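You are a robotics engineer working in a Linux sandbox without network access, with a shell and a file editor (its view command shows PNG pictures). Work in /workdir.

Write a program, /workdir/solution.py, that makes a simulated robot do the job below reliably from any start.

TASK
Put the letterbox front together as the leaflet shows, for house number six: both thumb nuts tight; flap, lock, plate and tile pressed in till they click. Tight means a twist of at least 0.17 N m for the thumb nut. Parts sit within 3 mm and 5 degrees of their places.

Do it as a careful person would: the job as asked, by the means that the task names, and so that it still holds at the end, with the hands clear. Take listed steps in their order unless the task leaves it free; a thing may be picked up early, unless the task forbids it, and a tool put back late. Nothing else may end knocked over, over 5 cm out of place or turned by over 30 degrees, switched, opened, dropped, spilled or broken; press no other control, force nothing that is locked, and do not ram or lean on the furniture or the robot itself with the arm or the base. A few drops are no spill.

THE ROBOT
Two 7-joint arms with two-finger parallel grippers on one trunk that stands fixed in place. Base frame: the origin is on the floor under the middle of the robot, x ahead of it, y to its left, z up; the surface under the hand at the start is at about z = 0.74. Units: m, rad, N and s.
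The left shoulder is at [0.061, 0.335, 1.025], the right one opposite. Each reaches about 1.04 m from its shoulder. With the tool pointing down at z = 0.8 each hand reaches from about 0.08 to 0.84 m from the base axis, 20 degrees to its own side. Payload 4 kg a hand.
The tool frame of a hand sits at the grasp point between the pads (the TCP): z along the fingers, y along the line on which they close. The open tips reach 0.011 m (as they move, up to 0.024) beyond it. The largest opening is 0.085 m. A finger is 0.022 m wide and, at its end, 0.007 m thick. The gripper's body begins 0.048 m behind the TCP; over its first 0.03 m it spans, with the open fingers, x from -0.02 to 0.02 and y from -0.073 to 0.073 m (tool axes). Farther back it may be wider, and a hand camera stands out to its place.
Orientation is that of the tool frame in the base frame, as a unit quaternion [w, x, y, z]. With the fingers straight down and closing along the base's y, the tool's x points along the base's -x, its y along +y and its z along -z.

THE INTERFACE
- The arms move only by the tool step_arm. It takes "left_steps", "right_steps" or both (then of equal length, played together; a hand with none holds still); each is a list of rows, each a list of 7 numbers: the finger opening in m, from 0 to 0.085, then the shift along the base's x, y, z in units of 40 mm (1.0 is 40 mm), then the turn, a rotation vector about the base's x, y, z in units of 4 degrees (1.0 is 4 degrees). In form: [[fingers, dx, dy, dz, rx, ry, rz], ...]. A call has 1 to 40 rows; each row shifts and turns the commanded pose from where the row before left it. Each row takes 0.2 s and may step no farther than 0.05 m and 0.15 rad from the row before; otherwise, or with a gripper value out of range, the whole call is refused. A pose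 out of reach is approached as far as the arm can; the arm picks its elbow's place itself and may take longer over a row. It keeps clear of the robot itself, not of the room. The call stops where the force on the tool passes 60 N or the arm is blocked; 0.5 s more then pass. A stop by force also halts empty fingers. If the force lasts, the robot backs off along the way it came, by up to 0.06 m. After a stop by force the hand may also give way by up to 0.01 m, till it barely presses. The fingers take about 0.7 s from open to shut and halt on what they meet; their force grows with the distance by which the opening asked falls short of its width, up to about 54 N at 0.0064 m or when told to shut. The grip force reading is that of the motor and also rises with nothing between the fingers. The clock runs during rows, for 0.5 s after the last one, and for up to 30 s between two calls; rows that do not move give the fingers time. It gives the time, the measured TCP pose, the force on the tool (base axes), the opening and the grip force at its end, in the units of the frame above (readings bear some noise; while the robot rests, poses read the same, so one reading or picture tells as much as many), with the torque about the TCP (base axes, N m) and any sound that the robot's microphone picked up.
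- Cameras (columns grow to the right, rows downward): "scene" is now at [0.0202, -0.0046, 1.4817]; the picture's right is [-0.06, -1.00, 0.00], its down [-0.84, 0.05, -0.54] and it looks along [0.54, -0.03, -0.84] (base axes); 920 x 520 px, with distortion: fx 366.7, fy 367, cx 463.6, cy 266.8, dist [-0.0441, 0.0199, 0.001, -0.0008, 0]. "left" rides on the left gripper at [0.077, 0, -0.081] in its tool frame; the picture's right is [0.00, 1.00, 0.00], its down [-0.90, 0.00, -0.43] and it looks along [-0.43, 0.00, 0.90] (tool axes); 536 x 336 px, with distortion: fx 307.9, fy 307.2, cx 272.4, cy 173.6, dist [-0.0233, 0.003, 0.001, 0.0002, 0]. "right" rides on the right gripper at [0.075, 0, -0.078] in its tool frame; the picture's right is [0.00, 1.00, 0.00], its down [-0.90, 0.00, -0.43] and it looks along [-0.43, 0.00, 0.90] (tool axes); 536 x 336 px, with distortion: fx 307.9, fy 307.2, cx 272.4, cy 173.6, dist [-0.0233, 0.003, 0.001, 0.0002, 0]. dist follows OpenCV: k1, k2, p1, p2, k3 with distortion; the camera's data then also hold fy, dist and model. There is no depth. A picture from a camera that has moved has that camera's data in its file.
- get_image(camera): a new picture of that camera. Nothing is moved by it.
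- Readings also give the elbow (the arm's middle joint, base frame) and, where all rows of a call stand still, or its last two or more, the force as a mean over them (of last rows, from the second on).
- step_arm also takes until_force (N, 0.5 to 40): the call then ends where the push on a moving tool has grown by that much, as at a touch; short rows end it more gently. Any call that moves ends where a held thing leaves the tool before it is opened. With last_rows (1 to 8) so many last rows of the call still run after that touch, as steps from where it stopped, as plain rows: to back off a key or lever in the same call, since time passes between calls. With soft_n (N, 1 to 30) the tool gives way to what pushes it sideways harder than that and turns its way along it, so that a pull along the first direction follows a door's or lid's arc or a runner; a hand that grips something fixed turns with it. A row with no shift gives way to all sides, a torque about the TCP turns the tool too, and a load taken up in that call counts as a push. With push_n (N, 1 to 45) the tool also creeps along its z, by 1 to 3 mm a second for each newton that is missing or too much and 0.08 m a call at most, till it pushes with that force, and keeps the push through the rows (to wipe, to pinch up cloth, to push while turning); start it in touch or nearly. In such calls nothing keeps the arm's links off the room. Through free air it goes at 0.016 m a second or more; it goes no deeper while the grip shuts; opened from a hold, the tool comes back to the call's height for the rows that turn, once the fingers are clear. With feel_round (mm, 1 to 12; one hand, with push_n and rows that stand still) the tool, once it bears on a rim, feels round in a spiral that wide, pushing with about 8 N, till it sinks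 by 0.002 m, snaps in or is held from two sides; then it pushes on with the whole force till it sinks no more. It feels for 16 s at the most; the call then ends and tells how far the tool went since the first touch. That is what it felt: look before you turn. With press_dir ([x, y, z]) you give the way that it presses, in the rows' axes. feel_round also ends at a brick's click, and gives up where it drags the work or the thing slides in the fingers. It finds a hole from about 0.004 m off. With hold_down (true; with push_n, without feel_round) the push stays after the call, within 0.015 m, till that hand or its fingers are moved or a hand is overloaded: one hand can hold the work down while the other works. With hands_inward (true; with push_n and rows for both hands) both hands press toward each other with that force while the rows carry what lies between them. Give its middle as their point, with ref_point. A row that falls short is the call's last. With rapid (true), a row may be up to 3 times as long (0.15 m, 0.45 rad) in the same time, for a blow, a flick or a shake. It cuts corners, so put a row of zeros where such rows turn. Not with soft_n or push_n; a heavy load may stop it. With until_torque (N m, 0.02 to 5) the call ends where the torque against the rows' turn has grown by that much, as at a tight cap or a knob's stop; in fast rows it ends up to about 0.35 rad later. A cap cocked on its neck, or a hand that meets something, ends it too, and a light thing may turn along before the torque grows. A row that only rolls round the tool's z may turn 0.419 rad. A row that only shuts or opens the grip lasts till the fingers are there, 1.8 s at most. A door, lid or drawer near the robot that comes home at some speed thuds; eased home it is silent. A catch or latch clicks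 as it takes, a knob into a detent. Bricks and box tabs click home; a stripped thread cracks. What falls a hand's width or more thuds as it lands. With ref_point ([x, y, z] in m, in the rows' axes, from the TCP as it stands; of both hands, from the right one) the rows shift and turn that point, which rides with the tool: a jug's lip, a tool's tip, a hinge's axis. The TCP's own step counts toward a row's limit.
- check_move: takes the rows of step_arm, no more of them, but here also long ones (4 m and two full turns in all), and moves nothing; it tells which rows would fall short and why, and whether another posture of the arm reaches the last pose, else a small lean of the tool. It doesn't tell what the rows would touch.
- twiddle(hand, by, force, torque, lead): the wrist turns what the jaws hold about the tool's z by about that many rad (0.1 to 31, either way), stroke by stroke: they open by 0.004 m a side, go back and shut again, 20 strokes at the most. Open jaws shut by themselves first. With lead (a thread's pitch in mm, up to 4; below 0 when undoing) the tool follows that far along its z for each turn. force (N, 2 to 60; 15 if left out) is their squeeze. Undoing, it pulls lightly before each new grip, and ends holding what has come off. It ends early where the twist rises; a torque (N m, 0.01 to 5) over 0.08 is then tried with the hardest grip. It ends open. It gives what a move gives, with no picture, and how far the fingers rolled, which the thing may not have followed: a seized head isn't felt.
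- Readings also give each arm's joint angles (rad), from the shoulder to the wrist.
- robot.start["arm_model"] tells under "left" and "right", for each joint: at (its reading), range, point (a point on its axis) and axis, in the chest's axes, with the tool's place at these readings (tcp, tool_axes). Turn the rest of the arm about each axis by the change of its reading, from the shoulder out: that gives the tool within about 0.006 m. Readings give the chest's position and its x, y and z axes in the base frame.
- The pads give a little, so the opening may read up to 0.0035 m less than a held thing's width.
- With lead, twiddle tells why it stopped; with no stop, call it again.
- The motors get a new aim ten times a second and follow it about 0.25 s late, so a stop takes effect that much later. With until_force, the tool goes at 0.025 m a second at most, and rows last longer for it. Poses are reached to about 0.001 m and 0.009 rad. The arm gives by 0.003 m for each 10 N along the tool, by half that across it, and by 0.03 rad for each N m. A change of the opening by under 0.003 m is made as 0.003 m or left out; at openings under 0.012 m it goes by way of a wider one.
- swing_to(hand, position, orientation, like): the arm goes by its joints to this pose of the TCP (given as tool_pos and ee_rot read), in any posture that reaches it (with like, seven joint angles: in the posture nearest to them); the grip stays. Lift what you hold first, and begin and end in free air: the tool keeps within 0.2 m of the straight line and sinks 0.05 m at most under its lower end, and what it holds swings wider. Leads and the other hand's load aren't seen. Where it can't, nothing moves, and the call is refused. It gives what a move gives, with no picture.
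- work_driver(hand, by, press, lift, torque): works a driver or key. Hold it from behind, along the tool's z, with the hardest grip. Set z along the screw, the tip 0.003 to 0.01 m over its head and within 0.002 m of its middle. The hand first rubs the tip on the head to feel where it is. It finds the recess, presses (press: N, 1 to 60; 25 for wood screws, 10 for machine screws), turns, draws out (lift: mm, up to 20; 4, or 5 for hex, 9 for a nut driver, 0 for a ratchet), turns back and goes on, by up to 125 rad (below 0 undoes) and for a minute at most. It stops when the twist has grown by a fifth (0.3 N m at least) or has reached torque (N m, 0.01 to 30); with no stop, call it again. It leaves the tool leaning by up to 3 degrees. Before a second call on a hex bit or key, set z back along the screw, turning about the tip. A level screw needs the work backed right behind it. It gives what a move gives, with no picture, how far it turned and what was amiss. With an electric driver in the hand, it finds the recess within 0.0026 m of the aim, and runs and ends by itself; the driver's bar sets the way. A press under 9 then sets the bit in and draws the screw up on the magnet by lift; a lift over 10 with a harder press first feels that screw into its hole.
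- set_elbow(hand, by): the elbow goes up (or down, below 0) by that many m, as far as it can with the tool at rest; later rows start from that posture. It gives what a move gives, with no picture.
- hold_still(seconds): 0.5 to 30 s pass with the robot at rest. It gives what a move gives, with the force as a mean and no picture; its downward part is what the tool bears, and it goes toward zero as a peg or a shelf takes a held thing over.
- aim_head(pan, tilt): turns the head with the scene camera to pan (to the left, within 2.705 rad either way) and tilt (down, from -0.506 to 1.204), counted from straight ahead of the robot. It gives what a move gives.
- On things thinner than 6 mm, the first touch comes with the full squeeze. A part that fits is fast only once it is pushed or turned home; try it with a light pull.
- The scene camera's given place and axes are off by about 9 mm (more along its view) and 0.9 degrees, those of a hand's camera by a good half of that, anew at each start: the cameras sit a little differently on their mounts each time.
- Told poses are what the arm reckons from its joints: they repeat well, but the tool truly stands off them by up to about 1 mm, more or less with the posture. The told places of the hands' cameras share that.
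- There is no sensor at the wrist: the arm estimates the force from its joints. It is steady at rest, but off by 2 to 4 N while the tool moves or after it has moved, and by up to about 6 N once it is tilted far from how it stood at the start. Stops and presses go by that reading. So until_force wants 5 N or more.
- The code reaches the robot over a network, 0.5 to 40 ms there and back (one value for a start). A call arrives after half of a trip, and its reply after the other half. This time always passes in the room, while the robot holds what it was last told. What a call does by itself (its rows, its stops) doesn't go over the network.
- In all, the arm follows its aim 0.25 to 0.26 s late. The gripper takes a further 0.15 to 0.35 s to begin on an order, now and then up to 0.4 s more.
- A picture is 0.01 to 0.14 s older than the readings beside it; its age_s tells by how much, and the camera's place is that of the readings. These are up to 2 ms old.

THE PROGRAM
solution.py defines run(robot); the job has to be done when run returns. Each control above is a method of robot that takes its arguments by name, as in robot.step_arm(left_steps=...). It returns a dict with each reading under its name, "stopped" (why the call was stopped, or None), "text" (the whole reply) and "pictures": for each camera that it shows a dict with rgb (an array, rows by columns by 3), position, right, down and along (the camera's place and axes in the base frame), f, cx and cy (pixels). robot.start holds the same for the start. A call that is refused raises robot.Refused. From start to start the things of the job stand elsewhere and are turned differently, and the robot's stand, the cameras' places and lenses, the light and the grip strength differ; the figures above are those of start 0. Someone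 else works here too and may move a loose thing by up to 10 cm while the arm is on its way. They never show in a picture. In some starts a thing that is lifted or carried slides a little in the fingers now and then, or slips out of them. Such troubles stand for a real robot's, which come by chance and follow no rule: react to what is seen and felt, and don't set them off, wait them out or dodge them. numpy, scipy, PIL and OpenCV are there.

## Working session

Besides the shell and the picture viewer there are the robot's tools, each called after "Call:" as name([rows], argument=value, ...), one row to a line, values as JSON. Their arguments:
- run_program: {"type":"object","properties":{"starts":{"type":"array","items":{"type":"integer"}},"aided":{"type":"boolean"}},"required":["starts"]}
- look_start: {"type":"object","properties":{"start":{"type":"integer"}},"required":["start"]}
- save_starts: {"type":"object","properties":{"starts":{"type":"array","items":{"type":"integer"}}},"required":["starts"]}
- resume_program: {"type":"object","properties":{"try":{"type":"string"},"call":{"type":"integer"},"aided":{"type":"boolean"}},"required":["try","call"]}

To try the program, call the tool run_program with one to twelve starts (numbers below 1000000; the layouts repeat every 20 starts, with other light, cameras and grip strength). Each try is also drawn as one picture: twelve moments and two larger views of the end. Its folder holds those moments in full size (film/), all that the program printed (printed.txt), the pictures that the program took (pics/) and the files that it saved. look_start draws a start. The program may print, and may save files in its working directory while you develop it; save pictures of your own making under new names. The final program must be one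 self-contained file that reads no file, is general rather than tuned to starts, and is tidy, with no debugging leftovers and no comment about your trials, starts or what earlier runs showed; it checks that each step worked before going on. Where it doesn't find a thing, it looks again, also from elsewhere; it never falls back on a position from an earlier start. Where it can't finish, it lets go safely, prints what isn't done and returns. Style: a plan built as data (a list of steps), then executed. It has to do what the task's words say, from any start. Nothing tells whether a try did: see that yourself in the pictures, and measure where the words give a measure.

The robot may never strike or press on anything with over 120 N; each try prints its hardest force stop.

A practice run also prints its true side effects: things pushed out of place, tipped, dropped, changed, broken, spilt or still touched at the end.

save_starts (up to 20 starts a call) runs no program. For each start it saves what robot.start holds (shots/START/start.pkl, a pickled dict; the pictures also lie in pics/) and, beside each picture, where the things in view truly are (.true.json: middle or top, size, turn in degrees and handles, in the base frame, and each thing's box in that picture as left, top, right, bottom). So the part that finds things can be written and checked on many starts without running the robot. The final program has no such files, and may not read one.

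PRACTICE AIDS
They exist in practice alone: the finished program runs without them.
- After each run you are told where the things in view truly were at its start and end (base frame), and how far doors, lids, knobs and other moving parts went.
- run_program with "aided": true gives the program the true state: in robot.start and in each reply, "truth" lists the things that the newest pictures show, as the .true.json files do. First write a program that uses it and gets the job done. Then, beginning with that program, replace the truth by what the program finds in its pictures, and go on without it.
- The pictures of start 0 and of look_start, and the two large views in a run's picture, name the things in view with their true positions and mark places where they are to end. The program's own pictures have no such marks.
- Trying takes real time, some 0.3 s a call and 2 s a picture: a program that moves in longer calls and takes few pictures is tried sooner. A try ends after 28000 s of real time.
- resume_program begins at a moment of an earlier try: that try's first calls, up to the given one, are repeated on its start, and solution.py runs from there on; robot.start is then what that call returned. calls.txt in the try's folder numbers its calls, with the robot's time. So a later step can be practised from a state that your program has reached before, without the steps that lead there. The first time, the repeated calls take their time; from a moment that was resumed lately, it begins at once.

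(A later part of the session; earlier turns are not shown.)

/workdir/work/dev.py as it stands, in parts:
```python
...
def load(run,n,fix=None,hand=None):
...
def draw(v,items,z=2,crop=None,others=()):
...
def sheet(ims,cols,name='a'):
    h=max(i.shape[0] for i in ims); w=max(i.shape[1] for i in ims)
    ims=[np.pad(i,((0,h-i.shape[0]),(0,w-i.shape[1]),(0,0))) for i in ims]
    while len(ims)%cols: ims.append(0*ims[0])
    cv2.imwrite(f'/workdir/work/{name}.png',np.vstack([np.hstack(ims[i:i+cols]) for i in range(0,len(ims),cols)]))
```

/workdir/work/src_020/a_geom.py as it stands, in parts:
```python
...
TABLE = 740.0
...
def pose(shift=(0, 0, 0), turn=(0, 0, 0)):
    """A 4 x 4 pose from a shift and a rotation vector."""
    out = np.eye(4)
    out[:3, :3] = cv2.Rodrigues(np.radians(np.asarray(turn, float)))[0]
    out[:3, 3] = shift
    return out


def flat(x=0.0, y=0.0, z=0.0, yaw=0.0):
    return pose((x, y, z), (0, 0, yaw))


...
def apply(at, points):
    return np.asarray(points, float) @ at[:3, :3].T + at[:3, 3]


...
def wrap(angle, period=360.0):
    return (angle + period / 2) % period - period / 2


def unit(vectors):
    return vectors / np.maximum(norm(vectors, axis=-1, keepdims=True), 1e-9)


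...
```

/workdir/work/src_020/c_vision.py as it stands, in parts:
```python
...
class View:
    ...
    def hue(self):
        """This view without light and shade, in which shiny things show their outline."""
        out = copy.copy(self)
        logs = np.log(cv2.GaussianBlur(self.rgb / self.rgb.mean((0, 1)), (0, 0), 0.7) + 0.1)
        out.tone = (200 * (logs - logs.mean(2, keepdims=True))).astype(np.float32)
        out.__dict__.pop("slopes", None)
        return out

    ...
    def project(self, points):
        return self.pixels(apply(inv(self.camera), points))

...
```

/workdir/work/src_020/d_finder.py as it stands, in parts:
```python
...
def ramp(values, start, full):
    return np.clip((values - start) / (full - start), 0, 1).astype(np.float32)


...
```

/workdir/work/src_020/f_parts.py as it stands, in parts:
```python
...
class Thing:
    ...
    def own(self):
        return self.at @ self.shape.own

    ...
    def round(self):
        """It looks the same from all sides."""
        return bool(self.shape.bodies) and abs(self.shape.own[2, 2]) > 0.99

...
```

```bash
cd /workdir && sed -n 1,270p src/h_job.py
```

```text
# ---------------------------------------------------------------- the job

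AWKWARD, HARD = 16.0, 40.0              # efforts that are worth avoiding, and that are too great
DOWNWARD = [0, 0, -1]
IN_HAND = (1, 0.3, 3, 0.2, 0.5, 0.3)    # the pads let a part slide along them, hardly more


class Job(Bench):

    def begin(self, step):
        self.step, self.wanted, self.before = step, None, None
        self.clicks = self.link.clicks  # those heard before this step
        self.balks = 0                  # how often the fingers have failed to get round its part
        self.doubted = False            # its part seemed to be in its hole, but was not
        self.rolled = 0.0               # how far it has been screwed down

    # ---- taking and leaving

    def room(self, tree, thing, grip):
        """The least room that the hand has when it is about to grip a thing."""
        return self.gaps(tree, [thing.at @ grip.at], hand_balls(grip.width + 14)).min()

    def takes(self, tree, thing, ways):
        """Those of the ways to grip a thing that leave the fingers room, the easiest first: cost, arm, grip."""
        return sorted(((grip.cost + self.effort(tree, arm, thing.at @ grip.at, grip.width + 14), arm, grip)
                       for grip in ways if self.room(tree, thing, grip) > -2 for arm in self.arms),
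                      key=lambda take: take[0])

    def carries(self, tree, step, thing):
        """The ways to take a thing to its seat: cost, arm, the tool's poses on the way, the grip, the spin."""
        part, seat = PARTS[step.kind], self.seat_of(step)
        options = []
        for cost, arm, grip in self.takes(tree, thing, grips(thing)):
            pick = thing.at @ grip.at
            for spin in part.spins if cost < HARD else ():
                put = seat @ flat(z=part.sunk, yaw=spin) @ inv(thing.own) @ pick
                extra = abs(arm.winding(put) - arm.winding(pick)) / 200 + (step.kind == "lock" and spin % 180 > 0)
                options.append((cost + extra + self.effort(tree, arm, put, grip.width + 8), arm,
                                [raised(pick, 30), pick, raised(put, 45), put], grip, spin))
        return options

    def grasp(self, thing, grip):
        """Shuts the fingers on a thing, after a last look from close by."""
        arm = self.arm
        arm.opening = min(85.0, grip.width + 14)
        hover = max(28, cloud(thing.shape)[:, 2].max() + 10 - apply(grip.at, (0, 0, tip_reach(grip.width)))[2])
        self.travel(thing.at @ flat(z=hover) @ grip.at)
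        self.sight(arm.look(), thing, 8, 4)
        goal = thing.at @ grip.at
        self.balks += 1
        arm.go(thing.at @ flat(z=hover - 6) @ grip.at)
        if thing.askew and thing.kind == "panel":
            felt = arm.lower(thing.at @ flat(z=-10) @ grip.at)
            arm.move(raised(arm.tool, 1 + tip_reach(grip.width) - tip_reach(arm.opening)) if felt else raised(goal, -3))
        elif not arm.lower(goal):
            arm.settle(goal)
        elif apart(arm.tool, goal)[0] > (7 if thing.askew else 3):
            raise Failed(f"the fingers met something over the {thing.kind}")
        arm.grip(0)
        if abs(arm.width - grip.width) > (7 if thing.askew else 2.5):
            raise Failed(f"the fingers did not close on the {thing.kind}")
        self.balks = 0

    def take_up(self, thing):
        """Lifts the thing on which the fingers are shut."""
        arm = self.arm
        self.loose.remove(thing)
        if thing.rest:
            self.loose = [other for other in self.loose if other.kind != "rest"] + [Thing("rest", raised(thing.at, -thing.rest))]
        arm.load = replace(thing, at=inv(arm.tool) @ thing.at)
        self.origin = arm.tool
        arm.lift(30)

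    def release(self):
        arm = self.arm
        self.wanted.at = arm.tool @ arm.load.at
        arm.grip(arm.width + 8)
        arm.load = None
        arm.lift(45)

    def set_down(self, goal):
        """Takes what the hand holds to where the tool's pose is `goal`, lowers it till it bears, and lets go."""
        self.travel(raised(goal, 30))
        self.arm.lower(raised(goal, -4))
        self.release()

    def let_go(self):
        """Frees the hand at work after a mishap; what it still holds goes back where it was taken from."""
        arm = self.arm
        if arm and arm.load:
            self.wanted.at = arm.tool @ arm.load.at
            arm.grip(0)
            if arm.width > 4:
                with suppress(Failed):
                    self.set_down(self.origin)
            if arm.load and arm.width > 4:
                arm.lower(raised(arm.tool, min(0, self.origin[2, 3] - arm.tool[2, 3])))
            arm.load = None
        if arm and arm.opening < arm.width + 3:
            arm.grip(arm.width + 10)
        if arm and arm.tool[2, 3] < TABLE + 130:
            arm.move(raised(arm.tool, 60))

    def drag(self, thing):
        """Draws a part that the fingers cannot get round to a freer place, with their shut tips pressed on its top."""
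        tree, clutter, ground = self.obstacles(thing), cKDTree(self.clutter), self.ground(thing, thing.at, 200)

        def slid(shift):
            return replace(thing, at=rested(thing.shape, flat(*(thing.at[:3, 3] + shift)[:2], TABLE, yaw_of(thing.at)), ground))

        def merit(shift):
            way = [slid(shift * part) for part in np.linspace(0, 1, 6)]
            climb = max(there.at[2, 3] for there in way) - way[0].at[2, 3]
            room = max(self.room(tree, way[-1], grip) for grip in grips(thing) or handles(thing))
            clear = clutter.query(way[-1].points())[0].min()
            return min(room, 8) + min(clear, 20) - norm(shift) / 15 - tilt_of(way[-1].at) / 4 - 2 * climb

        shift = max((apply(flat(yaw=heading), (distance, 0, 0)) for heading in ANY_WAY for distance in (25, 45, 70)), key=merit)
        points = thing.points(2)
        top = points[np.argmax(points[:, 2] - norm(points[:, :2] - thing.at[:2, 3], axis=1) / 2)]
        start, _ = self.nearest(lambda arm: [[arm.eased(pinch(point, 0, yaw), point) for point in (top, top + shift)]
                                             for yaw in ANY_WAY], 0.0)
        note("drag", thing.kind, shift, merit(shift), top)
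        arm = self.arm
        self.travel(raised(start, 20))
        arm.lower(raised(start, -12))
        arm.move(pose(shift) @ arm.tool, step=3, push_n=8, press_dir=DOWNWARD)
        arm.aim, self.balks, thing.at = None, 0, slid(shift).at
        arm.lift(45)

    def relay(self, thing):
        """Lays a part that lies awkwardly on free table, turned a quarter over if it is not the right way up.

        Tells whether there was a way to do so.
        """
        tree, starts, options = self.obstacles(thing), [], []
        for cost, arm, grip in self.takes(tree, thing, grips(thing) if thing.long else handles(thing)):
            for roll in (0,) if grips(thing) else (-90, 90):
                laid = turned_over(thing.shape, turn_of(pose(turn=grip.at[:3, 1] * roll) @ thing.shape.own))
                tool = laid.own @ inv(thing.shape.own) @ grip.at
                if (not roll or laid.own[2, 2] > thing.shape.own[2, 2] + 0.5) and tilt_of(tool @ DOWN) < 61:
                    extra = self.effort(tree, arm, flat(*thing.at[:3, 3]) @ tool, 85) / 20 - (grip.cost if roll else 0)
                    starts.append((cost + extra, arm, grip, laid, tool))
        grid = [flat(x, y, TABLE, yaw) for x in range(280, 700, 40) for y in range(-400, 440, 40) for yaw in range(0, 360, 15)]
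        for cost, arm, grip, laid, tool in sorted(starts, key=lambda start: start[0])[:6]:
            pick, points = thing.at @ grip.at, cloud(laid, 20)
            rooms = tree.query([apply(at, points) for at in grid], distance_upper_bound=45)[0].min(1).clip(0, 45)
            costs = (45 - rooms) / 2 + 100 * (rooms < 7) + [apart(at @ tool, pick)[0] / 60 for at in grid]
            for index in np.argsort(costs)[:250]:
                put = grid[index] @ tool
                extra = self.effort(tree, arm, put, grip.width + 8) + abs(arm.winding(put) - arm.winding(pick)) / 200
                options.append((cost + costs[index] + extra, arm, [raised(pick, 30), pick, raised(put, 45), put], grip))
        choice = self.choose(options)
        if choice:
            self.grasp(thing, choice[3])
            self.take_up(thing)
            self.set_down(choice[2][-1])
        return bool(choice)

    def shift(self, thing, trouble, distances, turns):
        """Moves a thing to a near, free place on the table at which `trouble(its pose)` is less, if there is one."""
        tree, points = self.obstacles(thing), cloud(thing.shape, 15)

        def room(poses):
            return tree.query(np.vstack([apply(at, points) for at in poses]), distance_upper_bound=30)[0].min()

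        needed, now = min(11.0, room([thing.at]) - 2), trouble(thing.at)
        starts, options, least = self.takes(tree, thing, handles(thing)), [], now
        for distance in distances:
            for heading, turn in itertools.product(ANY_WAY if distance else (0,), turns):
                ahead = apply(flat(yaw=heading), (distance, 0, 0))
                way = [pose(ahead * part) @ thing.at @ flat(yaw=turn * part) for part in np.linspace(0, 1, 9)]
                later = trouble(way[-1]) if room(way[-1:]) > needed else now
                hops = (1, 50) if later < now - 4 else ()
                hop = next((hop for hop in hops if room([raised(at, hop) for at in way]) > needed), None)
                for cost, arm, grip in starts[:8] if hop else ():
                    poses = [raised(at, hop) @ grip.at for at in way[::4]] + [way[-1] @ grip.at]
                    if abs(arm.winding(poses[0]) + turn) < 180:
                        cost += later + hop / 10 + distance / 50 + self.effort(tree, arm, poses[-1], grip.width + 14)
                        options.append((cost, arm, poses, grip, way[-1]))
                        least = min(least, later)
            if least < AWKWARD - 4:
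                break
        choice = self.choose(options, 2 * HARD)
        if choice:
            _, arm, poses, grip, target = choice
            self.grasp(thing, grip)
            arm.go(*poses[:-1], step=12)
            arm.lower(poses[-1])
            arm.grip(grip.width + 14)
            arm.lift(45)
            thing.at = target
        return bool(choice)

    def draw_frame_near(self, step):
        """Slides the frame a little, if a hand could not stand upright over each of the studs."""
        def trouble(frame):
            places = [frame @ flat(x, -34, 73) @ DOWN for x in (-86, 86)]
            return max(0, max(min(arm.stretch(at) for arm in self.arms) for at in places) - 705)

        if trouble(self.frame) > AWKWARD:
            thing = Thing("frame", self.frame)
            if self.shift(thing, trouble, (20, 30, 40), (0,)):
                self.measure_frame([thing.at, self.frame])

    def ready(self, step):
        """Gives the way to take a step's part to its seat, after moving it about till there is one; none if it is there."""
        for _ in range(6):
            if self.lies_in_seat(step):
                return None
            thing = self.wanted
            tree = self.obstacles(thing)

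            def trouble(at):
                return min((way[0] for way in self.carries(tree, step, replace(thing, at=at))), default=HARD)

            note("direct", trouble(thing.at), thing.askew, self.balks)
            turns = (0,) if thing.round else range(-150, 151, 30)
            usual = grips(thing) and not thing.askew
            if self.balks > (0 if thing.askew else 1):
                self.drag(thing)
            elif not (usual and trouble(thing.at) > AWKWARD and self.shift(thing, trouble, (0, 40, 80, 130, 200), turns)):
                way = usual and self.choose(self.carries(tree, step, thing), HARD)
                if way:
                    return way
                if not self.relay(thing):
                    self.drag(thing)
            self.loose = [other for other in self.loose if other is not thing]
            self.hunt(step.kind, [thing.at])
        raise Failed(f"no hand can take the {step.kind} to its place")

    def fetch(self, thing, grip):
        """Takes a part up, and measures how it sits in the hand."""
        arm = self.arm
        self.grasp(thing, grip)
        view = arm.look()
        if not thing.upright:
            thing.at = flat(*thing.at[:3, 3], yaw_of(view.tool @ inv(grip.at)))
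        thing.at, share = refine(view, thing.shape, thing.at, LYING[:5] + (0.1,) if thing.shape.bodies else LYING)
        note("gripped", thing.kind, thing.at, share, "offset", inv(view.tool @ inv(grip.at)) @ thing.at)
        self.seen = inv(view.tool) @ refine(view, thing.shape, thing.at, IN_HAND)[0]
        self.take_up(thing)

    def check_load(self):
        """Looks at what the hand holds, follows it if its edges show that it has slid, and gives the picture."""
        arm, load = self.arm, self.arm.load
        if abs(arm.width - PARTS[load.kind].width) > 3:
            raise Failed(f"the {load.kind} slipped out of the fingers")
        view = arm.look()
        if load.shape.edges:
            before = view.tool @ self.seen
            at, share = max((refine(view, load.shape, raised(before, -drop), IN_HAND) for drop in (0, 2, 4, 6, 9, 12, -3)),
                            key=lambda result: result[1] - 0.02 * apart(result[0], before)[0])
            note("held", load.kind, inv(before) @ at, share)
            rise = at[2, 3] - before[2, 3]
            if share > 0.45 and abs(rise) > 2.2:
                load.at, self.seen = (inv(view.tool) @ raised(view.tool @ held, rise) for held in (load.at, self.seen))
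                note("SLID", rise)
        return view

    # ---- fitting

    def measure_base(self, view, step, radius=5):
        """Takes the frame's place anew from what the picture shows of the part that is to carry a step's part."""
        name = "panel" if step.base == "panel" else "frame"
        load = self.arm.load
        others = [(load.shape, view.tool @ load.at)] if load else []
        others += [(thing.shape, thing.at) for key, thing in self.assembly().items() if key not in (name, "frame")]
```

```bash
cd /workdir && sed -n 271,520p src/h_job.py; cat work/dbg.py work/hook_cfg.py work/hook_drop.py
```

```text
        known = self.place_of(name)
        at, share = locate(view, SHAPES[name], known, LYING, radius, radius / 4, others=others)
        note("base", name, at, share)
        if share < 0.4:
            raise Failed("the frame is not where it was")
        self.frame = flat(*at[:2, 3], known[2, 3], yaw_of(at)) @ inv(known) @ self.frame

    def height(self, step):
        """How high the held part stands over its seat."""
        return (inv(self.seat_of(step)) @ self.arm.tool @ self.arm.load.own)[2, 3]

    def land(self, step, spin, feel):
        """Brings the held part down into its hole, feeling for it if need be, and tells whether it went in."""
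        arm, part = self.arm, PARTS[step.kind]

        def over(height):
            return self.seat_of(step) @ flat(z=height, yaw=spin) @ inv(arm.load.own)

        high = over(TABLE + 85 - self.seat_of(step)[2, 3])
        if step.base == "panel":
            for goal in (lambda: high, lambda: over(part.rim + 9)):
                self.travel(goal())
                self.measure_base(self.check_load(), step)
        else:
            ahead = pose(65 * unit(high[:3, 0] * (1, 1, 0))) @ high
            self.travel(arm.eased(ahead, ahead[:3, 3]))
            self.measure_base(self.check_load(), step)
            self.travel(over(part.rim + 9))
            self.check_load()
        arm.settle(over(part.rim + 6), np.ptp(cloud(SHAPES[step.kind])[:, 0]) / 2)
        arm.lower(raised(arm.tool, -part.rim - 10))
        note("landed", self.height(step), inv(self.seat_of(step)) @ arm.tool @ arm.load.own)
        self.measure_base(arm.look(), step)
        if feel or self.height(step) > part.sunk:
            arm.play([arm.row()] * 3, push_n=12, feel_round=3, press_dir=DOWNWARD)
            arm.aim = None
            if step.kind == "panel":    # one of its holes may have found its stud and the other not
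                note("before wiggle", self.height(step), inv(self.seat_of(step)) @ arm.tool @ arm.load.own)
                turns = [0] * 2 + [0.7] * 3 + [-0.7] * 6 + [0.7] * 3 + [0] * 2
                arm.play([arm.row(turn=(0, 0, turn)) for turn in turns], push_n=10, press_dir=DOWNWARD)
            note("felt", self.height(step), inv(self.seat_of(step)) @ arm.tool @ arm.load.own)
        return self.height(step) < part.sunk + 0.7

    def push(self):
        """Pushes down harder and harder till a click is heard, eases off, and tells whether it was."""
        arm, touch = self.arm, self.arm.tool
        idle = arm.reading("ft_force")[2]
        for depth in np.arange(4, 28, 2.5):
            if self.link.clicks > self.clicks or arm.reading("ft_force")[2] > 50 or arm.move(raised(touch, -depth)):
                break
        note("pushed", idle, arm.reading("ft_force"), arm.tool[2, 3] - touch[2, 3], self.link.clicks - self.clicks)
        arm.move(flat(z=arm.tool[2, 3] - touch[2, 3]) @ touch)
        return self.link.clicks > self.clicks

    def insert(self, step, spin):
        """Brings the held part into its hole; what the fingers hold upright they push home at once."""
        pushed = PARTS[step.kind].top and step.kind != "lock"
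        for attempt in range(3):
            sunk = self.land(step, spin, pushed and attempt == 1)
            if pushed and self.push() or sunk and (attempt == 2 or not pushed):
                return
            self.arm.lift(15)
        raise Failed(f"the {step.kind} does not go in")

    def lies_in_seat(self, step):
        """Tells whether a step's part has fallen into its hole."""
        part, off = PARTS[step.kind], inv(self.seat_of(step)) @ self.wanted.own
        turn = min(abs(wrap(yaw_of(off) - spin)) for spin in part.spins)
        return (not self.doubted and norm(off[:2, 3]) < 3 and off[2, 3] < max(4, part.sunk)
                and tilt_of(off) < (2.5 if self.wanted.long else 10) and (self.wanted.round or turn < 5))

    def put(self, step):
        """Fetches a step's part and leaves it in its hole. A nut stays in the fingers."""
        self.wanted, self.rolled = self.wanted or self.inspect(step.kind), 0.0
        way = self.ready(step)
        if way:
            *_, grip, spin = way
            self.fetch(self.wanted, grip)
            self.insert(step, spin)
        else:
            self.loose.remove(self.wanted)
        self.fitted[step.name] = Thing(step.kind, inv(self.frame) @ self.seat_of(step))
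        if way and step.kind != "nut":
            self.release()

    def misplaced(self, step, what):
        """The failure of a part that turns out to be loose still."""
        self.wanted, self.doubted = Thing(step.kind, self.seat_of(step)), True
        del self.fitted[step.name]
        return Failed(f"the {step.name} {what}")

    def tighten(self, step):
        """Runs the nut down its stud till it is tight."""
        part = PARTS["nut"]
        if not self.arm.load:
            self.measure_base(self.vantage(self.seat_of(step), 110, ANY_WAY), step)
            nut = raised(self.seat_of(step), 4)
            goal, = self.nearest(lambda arm: [[nut @ grip.at] for grip in grips(Thing("nut", nut))], part.width + 12)
            self.travel(raised(goal, 30))
            self.arm.lower(goal)
            self.arm.settle(goal)
        arm, arm.load = self.arm, None
        for _ in range(5):
            reply = arm.use("twiddle", by=20.0, force=20, torque=0.28, lead=1.0)
            note("twiddled", [l[:60] for l in reply["text"].splitlines() if l.startswith(("stopped", "fingers"))], arm.tool[2, 3] - self.seat_of(step)[2, 3])
            self.rolled += abs(reply["fingers rolled"])
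            if "stopped:" in reply["text"]:
                break
        arm.grip(part.width + 12)
        arm.lift(45)
        if "on nothing" in reply["text"]:
            raise self.misplaced(step, "is not on its stud")
        if "rose to the torque" not in reply["text"] or self.rolled < 20:
            raise Failed(f"the {step.name} did not get tight")

    def turn_keyway(self, step):
        """Turns the lock, which stands in its hole, till its keyway runs as in the leaflet."""
        part = PARTS["lock"]
        for slack in (1.2, 1.6, 2.0, 2.5, 3.0):
            view = self.vantage(raised(self.seat_of(step), 8), 80, (90, 270))
            self.measure_base(view, step)
            lock = raised(self.seat_of(step), 9)
            error, depth = keyway(view, lock)
            note("keyway", error, depth)
            if depth < 0.15:
                raise self.misplaced(step, "does not stand in its hole")
            if abs(error) < slack:
                return
            start, end = self.nearest(lambda arm: [[lock @ pinch(part.tips, part.width, yaw + turn) for turn in (error, 0)]
                                                   for yaw in ANY_WAY], part.width + 12)
            arm = self.arm
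            self.travel(raised(start, 25))
            arm.lower(start)
            arm.settle(start)
            arm.grip(part.width - 2)
            arm.go(end)
            arm.grip(part.width + 12)
            arm.lift(40)
        raise Failed("the lock does not turn into line")

    def press(self, step):
        """Presses a part in with the shut fingers, unless it has clicked already."""
        if self.link.clicks > self.clicks:
            return
        part = PARTS[step.kind]
        top = self.seat_of(step) @ flat(z=part.top)
        goal, = self.nearest(lambda arm: [[arm.eased(top @ pinch((0, 0, 0), 0, yaw), top[:3, 3])] for yaw in ANY_WAY], 0.0)
        arm = self.arm
        self.travel(raised(goal, part.sunk + 12))
        arm.settle(raised(goal, part.sunk + 8))
        arm.lower(raised(goal, -4))
        clicked = self.push()
        arm.lift(40)
        if not clicked:
            raise self.misplaced(step, "did not click")

    def confirm(self, step):
        """Looks, from a second side too if in doubt, whether a step's part sits in its place."""
        height, yaws = (150, (0, 180)) if step.base != "panel" else (110, (90, 270) if step.kind == "lock" else ANY_WAY)
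        for rise, turn in ((0, 0), (25, 25)):
            view = self.vantage(self.seat_of(step), height + rise, np.add(yaws, turn))
            self.measure_base(view, step, 16 if step.kind == "nut" else 5)
            seat, rest = self.seat_of(step), self.assembly()
            thing = rest.pop(step.name)
            others = [(other.shape, other.at) for key, other in rest.items() if key != "frame"]
            thing.at, share = locate(view, thing.shape, seat, LYING, 4, 0, others=others)
            distance, angle = apart(refine(view, thing.shape, thing.at, FREE, others)[0] if thing.long else thing.at, seat)
            if step.kind == "lock":
                angle = abs(keyway(view, seat)[0])
            note("confirm", step.name, inv(seat) @ thing.at, share, distance, angle, thing.likeness(view) if thing.marked else None)
            if (share > (0.65 if step.kind == "panel" else 0.35) and distance < 4.5 and (angle < 5 or step.kind == "nut")
                    and (not thing.marked or thing.likeness(view) > 0.5)):
                self.fitted[step.name].at = inv(self.frame) @ flat(*thing.at[:2, 3], seat[2, 3], yaw_of(thing.at))
                return
        if Job.tighten not in step.actions and Job.press not in step.actions:
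            raise self.misplaced(step, "does not lie in its place")
        print(f"The {step.name} is fast, but it does not look right.")


@dataclass
class Step:
    name: str
    kind: str
    base: str           # what carries it
    seat: np.ndarray    # its pose on that
    actions: tuple


LAY = Job.put, Job.confirm
CLICK = Job.put, Job.press, Job.confirm
SCREW = Job.put, Job.tighten, Job.confirm
PLAN = [
    Step("flap", "flap", "frame", flat(0, 58, 26), CLICK),
    Step("hatch", "hatch", "frame", flat(0, -22, 26), LAY),
    Step("panel", "panel", "hatch", flat(0, -12, 9), LAY + (Job.draw_frame_near,)),
    Step("left nut", "nut", "panel", flat(-86, 0, 8), SCREW),
    Step("right nut", "nut", "panel", flat(86, 0, 8), SCREW),
    Step("lock", "lock", "panel", flat(3, -8, -8.3), (Job.put, Job.turn_keyway, Job.press, Job.confirm)),
    Step("plate", "plate", "panel", flat(-41, 8, 5), CLICK),
    Step("tile", "tile", "panel", flat(46, 0, 5), CLICK),
]
TRIES = 7


def carry_out(job, step):
    """Does a step, looking over the table anew after each mishap. Gives the reason if it cannot."""
    reason, done = None, 0
    job.begin(step)
    for _ in range(TRIES):
        kinds = [other.kind for other in PLAN if other.name not in job.fitted]
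        done = max(done, 1) if step.name in job.fitted else 0
        try:
            if job.before and job.frame is not None:
                job.recover(None if done else step.kind, kinds)
            else:
                job.before = job.look_over()
                if job.frame is None:
                    job.survey(job.before, kinds)
            for action in step.actions[done:]:
                action(job, step)
                done += 1
            return None
        except (Failed, ValueError, TypeError, IndexError, cv2.error) as failure:
            reason = str(failure)
            note("FAILED", step.name, reason, trace(failure))
            with suppress(Failed):
                job.let_go()
    return reason


def run(robot):
    job = Job(robot)
    with suppress(Failed):
        job.clear_view()
    for index, step in enumerate(PLAN):
        note("STEP", step.name)
        reason = carry_out(job, step)
        if reason:
            print(f"Not done: {', '.join(rest.name for rest in PLAN[index:])} ({reason}).")
            break
    try:
        job.park()
    except Failed as failure:
        job.let_go()
        print(f"The hands are not parked ({failure}).")


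# ---- debug layer
import pickle, time
np.set_printoptions(suppress=True,precision=2,linewidth=220)
def show(at): return np.r_[at[:3,3],turn_of(inv(flat(yaw=yaw_of(at)))@at)[:2],yaw_of(at)].round(2)
def showt(at): return show(at@inv(DOWN))
_log=open('log.txt','w')
def _fmt(x):
    if isinstance(x,np.ndarray) and x.shape==(4,4): x=show(x)
    if isinstance(x,np.ndarray): return '['+' '.join(f'{v:.1f}' for v in x.ravel())+']'
    return f'{x:.2f}' if isinstance(x,(float,np.floating)) else str(x)
def note(*a):
    s=' '.join(_fmt(x) for x in a); print('#',s,file=_log,flush=True)
    if a[0] in ('FAILED',): print(f'[{Link.n}]',s[:400 if 'BUG' in s else 90])
def _th(t): return (t.kind,t.at,LIES[t.kind].index(t.shape),t.askew)
def trace(e):
    import traceback
    return '' if isinstance(e,Failed) else 'BUG '+' '.join(traceback.format_exception(e)[-3:]).replace('\n',' ')
_call=Link.call
KNOWN=('time_s','left_','right_','chest','head pan','stops so far','left joints allow','right joints allow')
Link.n=0
def _dbg_call(self,control,**a):
    Link.n+=1
    try: r=_call(self,control,**a)
    except Failed as e: print(f'  [{Link.n}] REFUSED',e,file=_log,flush=True); raise
    if control=='get_image':
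        pic=dict(r['pictures'][a['camera']]); arm=[x for x in Link.job.arms if x.name==a['camera']]
        pickle.dump(dict(pic=pic,last={k:v for k,v in self.readings.items() if k not in('pictures','truth')},truth=r.get('truth'),hand=a['camera'],fix=arm[0].fix if arm else None,
            state=dict(frame=Link.job.frame,fitted={k:(t.kind,t.at) for k,t in Link.job.fitted.items()},loose=[_th(t) for t in Link.job.loose],load=_th(arm[0].load) if arm and arm[0].load else None,wanted=Link.job.wanted and _th(Link.job.wanted),bias=Link.job.bias)),open(f'p{Link.n:03d}.pkl','wb'))
        print(f'  [{Link.n}] picture',a['camera'],file=_log,flush=True)
    elif control=='check_move':
        if 'fall short' in r['text']: print(f'  [{Link.n}] check',r['text'][:200].replace('\n',' '),file=_log,flush=True)
    else:
        h=a.get('hand') or ('left' if 'left_steps' in a else 'right')
        q=r[h+'_ee_rot']; T=pose(np.array(r[h+'_tool_pos'])*1000); T[:3,:3]=Rotation.from_quat(np.roll(q,-1)).as_matrix()
        extra=[l[:130] for l in r['text'].split('\n') if not l.startswith(KNOWN)]
        print(f'  [{Link.n}] {r["time_s"]} {control[:5]} {h[0]}',{k:v for k,v in a.items() if not k.endswith('_steps') and k not in('hand','position','orientation','like')} or '',_fmt(showt(T)),'F',r[h+'_ft_force'],'w',round(r[h+'_width']*1000,1),'j',_fmt(np.array(r[h+'_joint angles'])),extra or '',file=_log,flush=True)
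    return r
Link.call=_dbg_call
_init=Bench.__init__
def _dbg_init(self,robot): _init(self,robot); Link.job=self
Bench.__init__=_dbg_init
SEED=1
PD=0.6
DROP={s.name for s in PLAN}


# ---- dev only: let parts fall on the way
_play=Arm.play
_rng=None; _plan={}
def _hook_play(self,rows,**options):
    global _rng
    job=Link.job
    if _rng is None: _rng=np.random.default_rng(int(np.asarray(job.link.robot.start['pictures']['scene']['rgb'],float).sum())+SEED)
    if self.load and self.opening==0 and not options and job.step.name in DROP and len(rows)>2:
        p=_plan.setdefault(job.step.name,[_rng.choice([1,2,-1],p=[.7*PD,.3*PD,1-PD]),0])
        if p[1]==p[0]:
            p[1]+=1
            k=int(_rng.integers(max(1,len(rows)//4),len(rows)))
            w=self.width/1000+0.012
            _play(self,rows[:k][:-37 or None] if k>37 else [])
            _play(self,rows[:k][-37:]+[[w]+r[1:] for r in (rows[k:]+[self.row()]*3)[:3]])
            self.aim=None
            note('HOOK drop',job.step.name,k,len(rows),self.tool@self.load.at)
            return 'the held thing left the tool (hook)'
        p[1]+=1
    return _play(self,rows,**options)
Arm.play=_hook_play
```

```bash
cd /workdir && cat work/dev.py work/nutset.py work/t29.py; cat work/lg.sh; nproc
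```

```text
import sys,pickle,glob,os
def note(*a): pass
for f in sorted(glob.glob('/workdir/src/[a-x]_*.py')): exec(compile(open(f).read(),f,'exec'))
np.set_printoptions(suppress=True,precision=2,linewidth=200)
def show(at): return np.r_[at[:3,3],turn_of(inv(flat(yaw=yaw_of(at)))@at)[:2],yaw_of(at)].round(2)
def load(run,n,fix=None,hand=None):
    if isinstance(n,int): n='p%03d'%n
    d=pickle.load(open(glob.glob(f'/workdir/runs/{run}*/{n}.pkl')[0],'rb'))
    if fix is None: fix=d.get('fix')
    v=View(d['pic'],np.eye(4) if fix is None else fix); v.last=d['last']; v.truth=d.get('truth'); v.state=d.get('state')
    hand=hand or d.get('hand'); v.hand=hand
    if hand in HANDS:
        q=v.last[hand+'_ee_rot']; T=np.eye(4); T[:3,:3]=Rotation.from_quat(q[1:]+q[:1]).as_matrix(); T[:3,3]=np.array(v.last[hand+'_tool_pos'])*1000
        v.tool=T; v.fingers=[(finger_shape(v.last[hand+'_width']*1000),T)]
    return v
def draw(v,items,z=2,crop=None,others=()):
    im=cv2.resize((255*(np.clip(v.rgb[:,:,::-1],0,255)/255.)**.7).astype(np.uint8),None,fx=z,fy=z,interpolation=cv2.INTER_CUBIC)
    for k,(s,at) in enumerate(items):
        s=SHAPES[s] if isinstance(s,str) else s
        P=outline(v,s,at,others)
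        for p in v.project(apply(at,P[:,:3])): cv2.circle(im,tuple(int(k) for k in np.round((p+.5)*z-.5)),1,[(0,0,255),(0,255,0),(255,0,0),(0,255,255)][k%4],-1)
    if crop is not None:
        c,r=crop; u=np.round(v.project(np.array(c,float))*z).astype(int); R=int(r*z)
        im=np.pad(im,((R,R),(R,R),(0,0)))[max(u[1],0):max(u[1],0)+2*R,max(u[0],0):max(u[0],0)+2*R]
    return im
def sheet(ims,cols,name='a'):
    h=max(i.shape[0] for i in ims); w=max(i.shape[1] for i in ims)
    ims=[np.pad(i,((0,h-i.shape[0]),(0,w-i.shape[1]),(0,0))) for i in ims]
    while len(ims)%cols: ims.append(0*ims[0])
    cv2.imwrite(f'/workdir/work/{name}.png',np.vstack([np.hstack(ims[i:i+cols]) for i in range(0,len(ims),cols)]))
exec(open('/workdir/work/dev.py').read())
S=[];seen=set()
for d in sorted(glob.glob('/workdir/runs/02*_*')):
    for f in sorted(glob.glob(d+'/p*.pkl'),key=lambda f:(len(f),f)):
        dd=pickle.load(open(f,'rb'))
        if dd['hand']=='scene' or dd['state']['load'] or dd['fix'] is None: continue
        v=None
        for t in dd['truth'] or []:
            if 'nut' in t['name']:
                v=v or load(os.path.basename(d),os.path.basename(f)[:-4])
                p=np.array(t['centre'])*1000
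                dist=norm(p-v.camera[:3,3]); key=(d,tuple(np.round(p/8)),t['tilt']//30,round(dist/40))
                u=v.project(p)
                if dist<290 and key not in seen and 40<u[0]<490 and 30<u[1]<250 and v.last[v.hand+'_width']>0.03:
                    seen.add(key); S.append(dict(run=os.path.basename(d),n=os.path.basename(f)[:-4],p=p,tilt=t['tilt'],yaw=t['yaw'],dist=dist))
pickle.dump(S,open('/workdir/work/nuts.pkl','wb'))
print(len(S),[sum(lo<=s['tilt']<=hi for s in S) for lo,hi in ((0,8),(9,70),(71,110),(111,170),(171,180))])
exec(open('/workdir/work/dev.py').read())
S=pickle.load(open('/workdir/work/nuts.pkl','rb'))
from multiprocessing import Pool
def knurl(v,p,R=14):
    """best stripe score about p (top plane)"""
    best=(-9,)
    img=np.log(v.tone.mean(2)+15)
    for yaw in range(0,180,6):
        at=flat(p[0],p[1],p[2]+10,yaw)
        f=v.plane(img,at,R+24,R+10,0.5)
        g=cv2.blur(np.gradient(f,axis=0),(17,1))
        g=g-cv2.blur(g,(1,9))
        e=cv2.blur(np.sqrt(np.abs(g)),(1,27))**2
        s=e[:,28:-28]-np.maximum(e[:,:-56],e[:,56:])
        s=s[20:-20,20:-20]
        _,m,_,(c,r)=cv2.minMaxLoc(s)
        if m>best[0]: best=(m,yaw,at@flat(span(R,0.5)[c],span(R,.5)[r]))
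    return best
def job(s):
    v=load(s['run'],s['n']); m,yaw,at=knurl(v,s['p'])
    return m*1000,yaw,at
with Pool(8) as p: R=p.map(job,S)
for name,lo,hi in (('up',0,8),('side',70,110),('down',170,180)):
    print(name,np.sort([r[0] for r,s in zip(R,S) if lo<=s['tilt']<=hi]).round(0)[::4 if name=='up' else 1])
ims=[]
for r,s in zip(R,S):
    if 70<s['tilt']<110:
        v=load(s['run'],s['n']); im=draw(v,[],z=3)
        for q in v.project(apply(r[2],[(x,0,0) for x in (-6,-3,0,3,6)])): cv2.circle(im,tuple(int(k) for k in (q+.5)*3),2,(0,0,255),-1)
        u=(v.project(s['p'])*3).astype(int); im=np.pad(im,((100,100),(100,100),(0,0)))[u[1]:u[1]+200,u[0]:u[0]+200].copy()
        cv2.putText(im,f"{s['run'][-2:]}/{s['n'][1:]} {r[0]:.0f} {r[1]} y{s['yaw']%180:.0f} d{s['dist']:.0f}",(2,14),0,.42,(255,255,255),1); ims.append(im)
sheet(ims,8)
#!/bin/bash
# lg.sh RUN FROM TO : compact log between calls
awk -v a="$2" -v b="$3" '{ if (match($0,/^  \[[0-9]+\]/)) { n=substr($0,4,RLENGTH-4)+0 } if (n>=a && n<=b) print }' /workdir/runs/$1/log.txt | grep -v "\] picture\|aim_h\|# spot \(nut\|lock\|tile\|plate\)" | sed -E 's/ j \[[^]]*\]//; s/^  //; s/step_ //; s/the force on the tool changed by.*/touch/; s/\{.until_force.: 6\}/UF/' | cut -c1-${4:-170}
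2
```

```bash
cd /workdir && cat > work/t30.py <<'E'
exec(open('/workdir/work/dev.py').read())
S=pickle.load(open('/workdir/work/nuts.pkl','rb'))
ims=[]
sel=[s for s in S if 70<s['tilt']<110][::2]+[s for s in S if s['tilt']>160][::3]+[s for s in S if s['tilt']<8 and s['p'][2]<760][::9]
for s in sel[:32]:
    v=load(s['run'],s['n']); im=draw(v,[],z=3)
    u=(v.project(s['p'])*3).astype(int); im=np.pad(im,((110,110),(110,110),(0,0)))[u[1]:u[1]+220,u[0]:u[0]+220].copy()
    cv2.putText(im,f"{s['run'][1:3]}-{s['run'][-2:]}/{s['n'][1:]} t{s['tilt']:.0f} z{s['p'][2]:.0f} d{s['dist']:.0f}",(2,14),0,.42,(255,255,255),1); ims.append(im)
sheet(ims,8)
E
python3 work/t30.py
```

```text
(no output)
```

View /workdir/work/a.png

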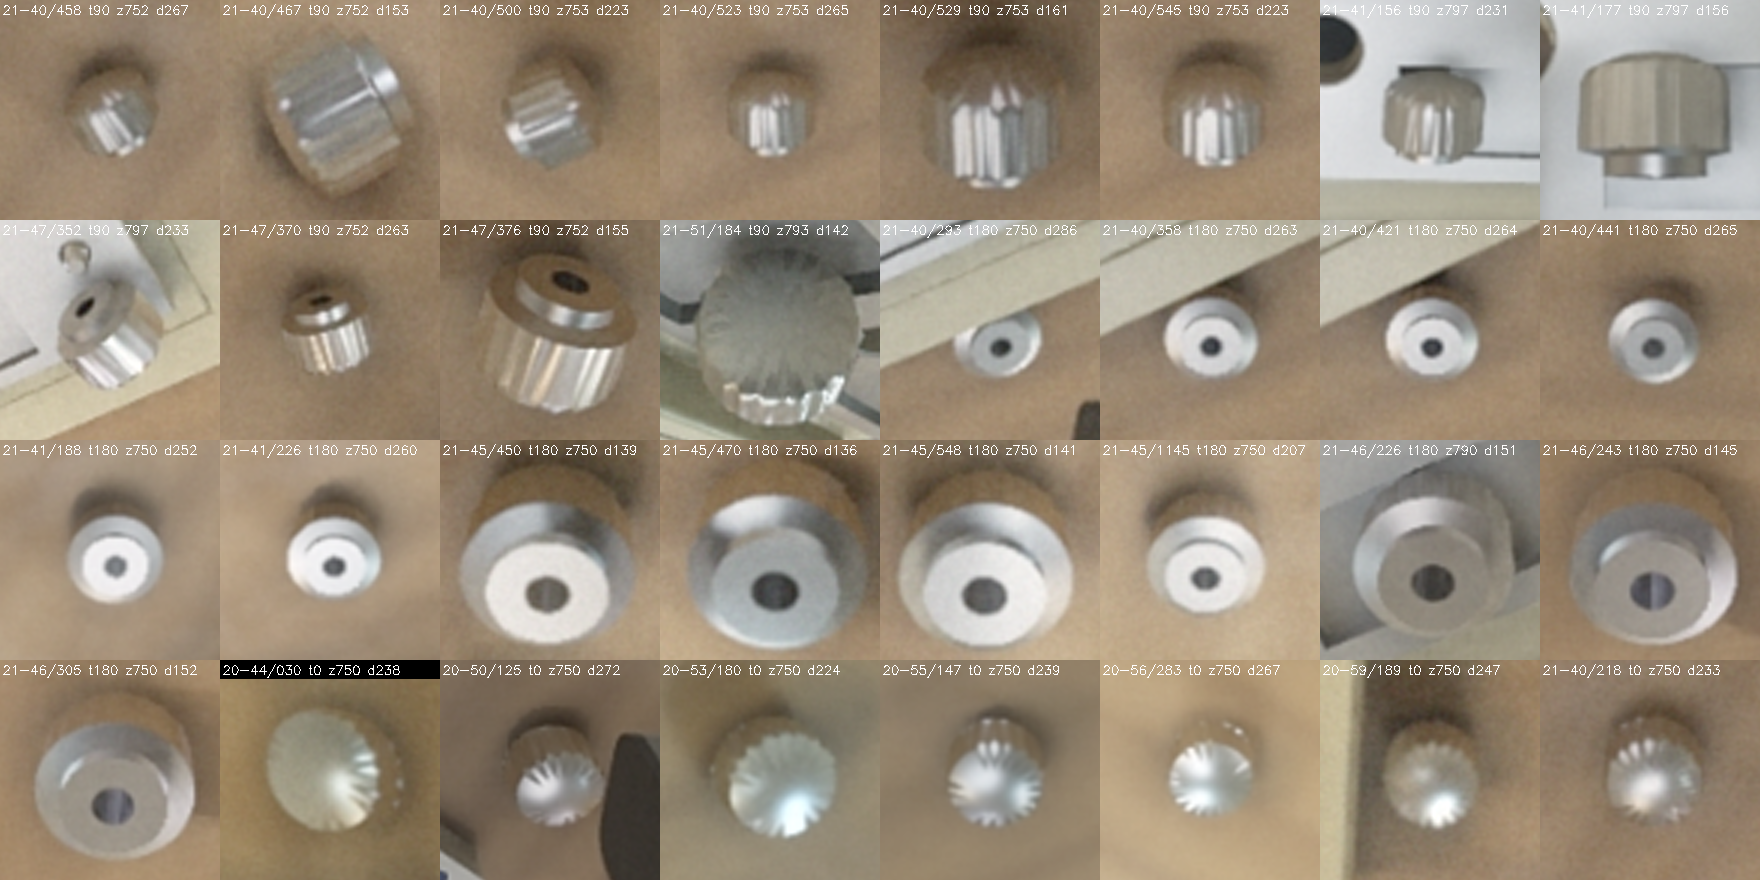

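```bash
cd /workdir && cat > work/t31.py <<'E'
exec(open('/workdir/work/dev.py').read())
S=pickle.load(open('/workdir/work/nuts.pkl','rb'))
from multiprocessing import Pool
PROFILE=np.array([(0,0),(2.75,0),(8,0),(8,3.5),(12.15,4.5),(12.15,17.3),(10.5,18.6),(6,19.7),(0,20)])
def facets():
    a=np.linspace(0,2*np.pi,25); out=[]
    for k,((r0,z0),(r1,z1)) in enumerate(zip(PROFILE,PROFILE[1:])):
        for u,w in zip(a,a[1:]):
            q=np.array([(r*np.cos(t),r*np.sin(t),z) for r,z,t in ((r0,z0,u),(r0,z0,w),(r1,z1,w),(r1,z1,u))])
            m=(u+w)/2; n=unit(np.array([(z1-z0)*np.cos(m),(z1-z0)*np.sin(m),r0-r1]))
            out.append((q,n,k==0))
    return [np.array(x) for x in zip(*out)]
Q,N,HOLE=facets()
def render(v,own):
    q=apply(own,Q); n=N@own[:3,:3].T; d=q.mean(1)-v.camera[:3,3]; far=norm(d,axis=1); d=unit(d)
    dot=(d*n).sum(1); up=(d-2*dot[:,None]*n)[:,2]
    px=v.project(q); c=np.round(v.project(apply(own,(0,0,10)))).astype(int); R=int(21*v.focus[0]/far.mean())
    im=np.zeros((2*R+1,2*R+1,3),np.float32)
    for i in np.argsort(-far):
        if dot[i]<0: cv2.fillConvexPoly(im,np.round((px[i]-c+R)*16).astype(np.int32),(float(ramp(up[i],-0.15,0.25)),1.0,float(HOLE[i])),cv2.LINE_8,4)
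    return cv2.GaussianBlur(im,(0,0),1.0),c,R
def lie(k):
    t=[(0,0,0),(0,90,0),(0,180,0)][k]
    return pose((0,0,[10,12.15,10][k]),t)@flat(z=-10)
def match(v,img,at,k,rad,mode):
    t,c,R=render(v,at@lie(k)); r=int(rad*R/21)
    P=R+r; im=np.pad(img,((200,200),(200,200),(0,0)),mode='edge')[c[1]+200-P:c[1]+200+P+1,c[0]+200-P:c[0]+200+P+1]
    y,x=np.mgrid[-R:R+1,-R:R+1]; m=np.float32(x*x+y*y<=R*R)
    s=cv2.matchTemplate(np.ascontiguousarray(im[...,0]),np.ascontiguousarray(t[...,0]),cv2.TM_CCOEFF_NORMED,mask=m)
    _,b,_,(i,j)=cv2.minMaxLoc(np.nan_to_num(s))
    return b,(i-r,j-r),t,c,R
def job(s):
    v=load(s['run'],s['n']); h=v.hue.tone
    pal=h[...,2]-h[...,0]
    c=np.round(v.project(s['p'])).astype(int); crop=pal[max(c[1]-50,0):c[1]+50,max(c[0]-50,0):c[0]+50]
    lo=np.percentile(crop,40); pal=np.clip(pal,lo,lo+0.7*(np.percentile(crop,98)-lo))
    img=np.dstack([pal,pal]).astype(np.float32)
    out=[]
    for k in range(3):
        out.append(max(((match(v,img,flat(s['p'][0],s['p'][1],TABLE,y),k,6,0)[0],y) for y in (range(0,360,15) if k==1 else [0]))))
    return out
T=[s for s in S if s['p'][2]<760]
with Pool(2) as p: R=p.map(job,T)
for name,lo,hi in (('up',0,8),('side',70,110),('down',170,180)):
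    print(name)
    for r,s in list(zip(R,T)):
        if lo<=s['tilt']<=hi and (name=='side' or r[1][0]>max(r[0][0],r[2][0])-0.02): print('  ',s['run'],s['n'],round(s['dist']),[round(x[0],2) for x in r],round(wrap(r[1][1]-s['yaw']-90)))
    print(sum(lo<=s['tilt']<=hi for s in T), np.sort([max(r[0][0],r[2][0])-r[1][0] for r,s in zip(R,T) if lo<=s['tilt']<=hi]).round(2)[::3])
E
time python3 work/t31.py
```

```text
up
   020_start53 p183 152 [0.85, 0.83, 0.82] -139
   020_start59 p195 142 [0.77, 0.77, 0.7] -97
100 [0.01 0.04 0.06 0.06 0.07 0.07 0.07 0.08 0.08 0.08 0.08 0.09 0.09 0.09 0.09 0.1  0.1  0.1  0.11 0.11 0.11 0.12 0.12 0.12 0.12 0.13 0.13 0.14 0.14 0.14 0.15 0.16 0.17 0.19]
side
   021_start40 p458 267 [0.89, 0.94, 0.85] -105
   021_start40 p461 224 [0.91, 0.96, 0.83] 15
   021_start40 p467 153 [0.82, 0.95, 0.78] 0
   021_start40 p497 265 [0.93, 0.93, 0.88] -13
   021_start40 p500 223 [0.91, 0.94, 0.85] 2
   021_start40 p503 155 [0.94, 0.91, 0.88] -148
   021_start40 p523 265 [0.91, 0.95, 0.84] -92
   021_start40 p526 221 [0.94, 0.94, 0.86] 88
   021_start40 p529 161 [0.9, 0.94, 0.83] -2
   021_start40 p542 268 [0.92, 0.95, 0.85] 89
   021_start40 p545 223 [0.92, 0.96, 0.85] 89
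   021_start40 p548 152 [0.87, 0.92, 0.8] -16
   021_start47 p370 263 [0.9, 0.89, 0.87] 75
   021_start47 p373 225 [0.9, 0.9, 0.85] 30
   021_start47 p376 155 [0.79, 0.86, 0.75] 90
15 [-0.13 -0.05 -0.04 -0.03 -0.  ]
down
   021_start40 p302 154 [0.8, 0.79, 0.75] 173
34 [0.01 0.05 0.07 0.11 0.15 0.15 0.15 0.16 0.17 0.17 0.17 0.2 ]
real	0m10.888s
user	0m20.697s
sys	0m0.552s
```

```bash
cd /workdir && python3 - <<'E'
s=open('work/t31.py').read()
s=s.replace("    return b,(i-r,j-r),t,c,R\n","""    st=0
    if k==1:
        u=c+(i-r,j-r); sl=np.pad(v.slopes,((200,200),(200,200),(0,0)))[u[1]+200-R:u[1]+200+R+1,u[0]+200-R:u[0]+200+R+1]
        w=cv2.erode(t[...,0],np.ones((3,3))); tot=sl[...,0]+sl[...,2]
        way=unit(v.project(apply(at,(1,0,20)))-v.project(apply(at,(0,0,20))))
        ac=sl@np.array([way[1]**2,-way[0]*way[1],way[0]**2])
        st=(w*(2*ac-tot)/(tot+4)).sum()/w.sum()
    return b+0.3*(st-0.25)*(k==1),st
""").replace("match(v,img,flat(s['p'][0],s['p'][1],TABLE,y),k,6,0)[0],y)","*match(v,img,flat(s['p'][0],s['p'][1],TABLE,y),k,6,0),y)").replace("round(wrap(r[1][1]-s['yaw']-90))","round(r[1][1],2),round(wrap(r[1][2]-s['yaw']-90))")
open('work/t31.py','w').write(s)
E
time python3 work/t31.py
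```

```text
up
100 [0.04 0.06 0.07 0.08 0.09 0.09 0.1  0.1  0.11 0.11 0.11 0.11 0.12 0.12 0.12 0.14 0.14 0.15 0.15 0.15 0.15 0.16 0.16 0.16 0.17 0.18 0.18 0.18 0.19 0.19 0.2  0.2  0.21 0.23]
side
   021_start40 p458 267 [0.89, np.float64(0.95), 0.85] 0.32 0
   021_start40 p461 224 [0.91, np.float64(0.96), 0.83] 0.27 15
   021_start40 p467 153 [0.82, np.float64(0.99), 0.78] 0.39 0
   021_start40 p497 265 [0.93, np.float64(1.01), 0.88] 0.54 2
   021_start40 p500 223 [0.91, np.float64(1.01), 0.85] 0.48 2
   021_start40 p503 155 [0.94, np.float64(0.93), 0.88] 0.35 2
   021_start40 p523 265 [0.91, np.float64(0.99), 0.84] 0.36 -2
   021_start40 p526 221 [0.94, np.float64(0.96), 0.86] 0.33 -2
   021_start40 p529 161 [0.9, np.float64(0.99), 0.83] 0.4 -2
   021_start40 p542 268 [0.92, np.float64(1.0), 0.85] 0.45 -1
   021_start40 p545 223 [0.92, np.float64(0.99), 0.85] 0.42 -1
   021_start40 p548 152 [0.87, np.float64(0.95), 0.8] 0.34 -1
   021_start47 p370 263 [0.9, np.float64(0.87), 0.87] 0.33 -180
   021_start47 p373 225 [0.9, np.float64(0.87), 0.85] 0.34 -180
   021_start47 p376 155 [0.79, np.float64(0.89), 0.75] 0.43 -180
15 [-0.17 -0.09 -0.08 -0.06  0.01]
down
   021_start40 p302 154 [0.8, np.float64(0.81), 0.75] 0.36 -157
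   021_start40 p364 154 [0.79, np.float64(0.78), 0.74] 0.34 -155
   021_start40 p447 151 [0.93, np.float64(0.93), 0.88] 0.43 -31
34 [-0.01  0.05  0.07  0.11  0.16  0.18  0.19  0.2   0.21  0.21  0.22  0.26]
real	0m13.924s
user	0m26.108s
sys	0m0.926s
```

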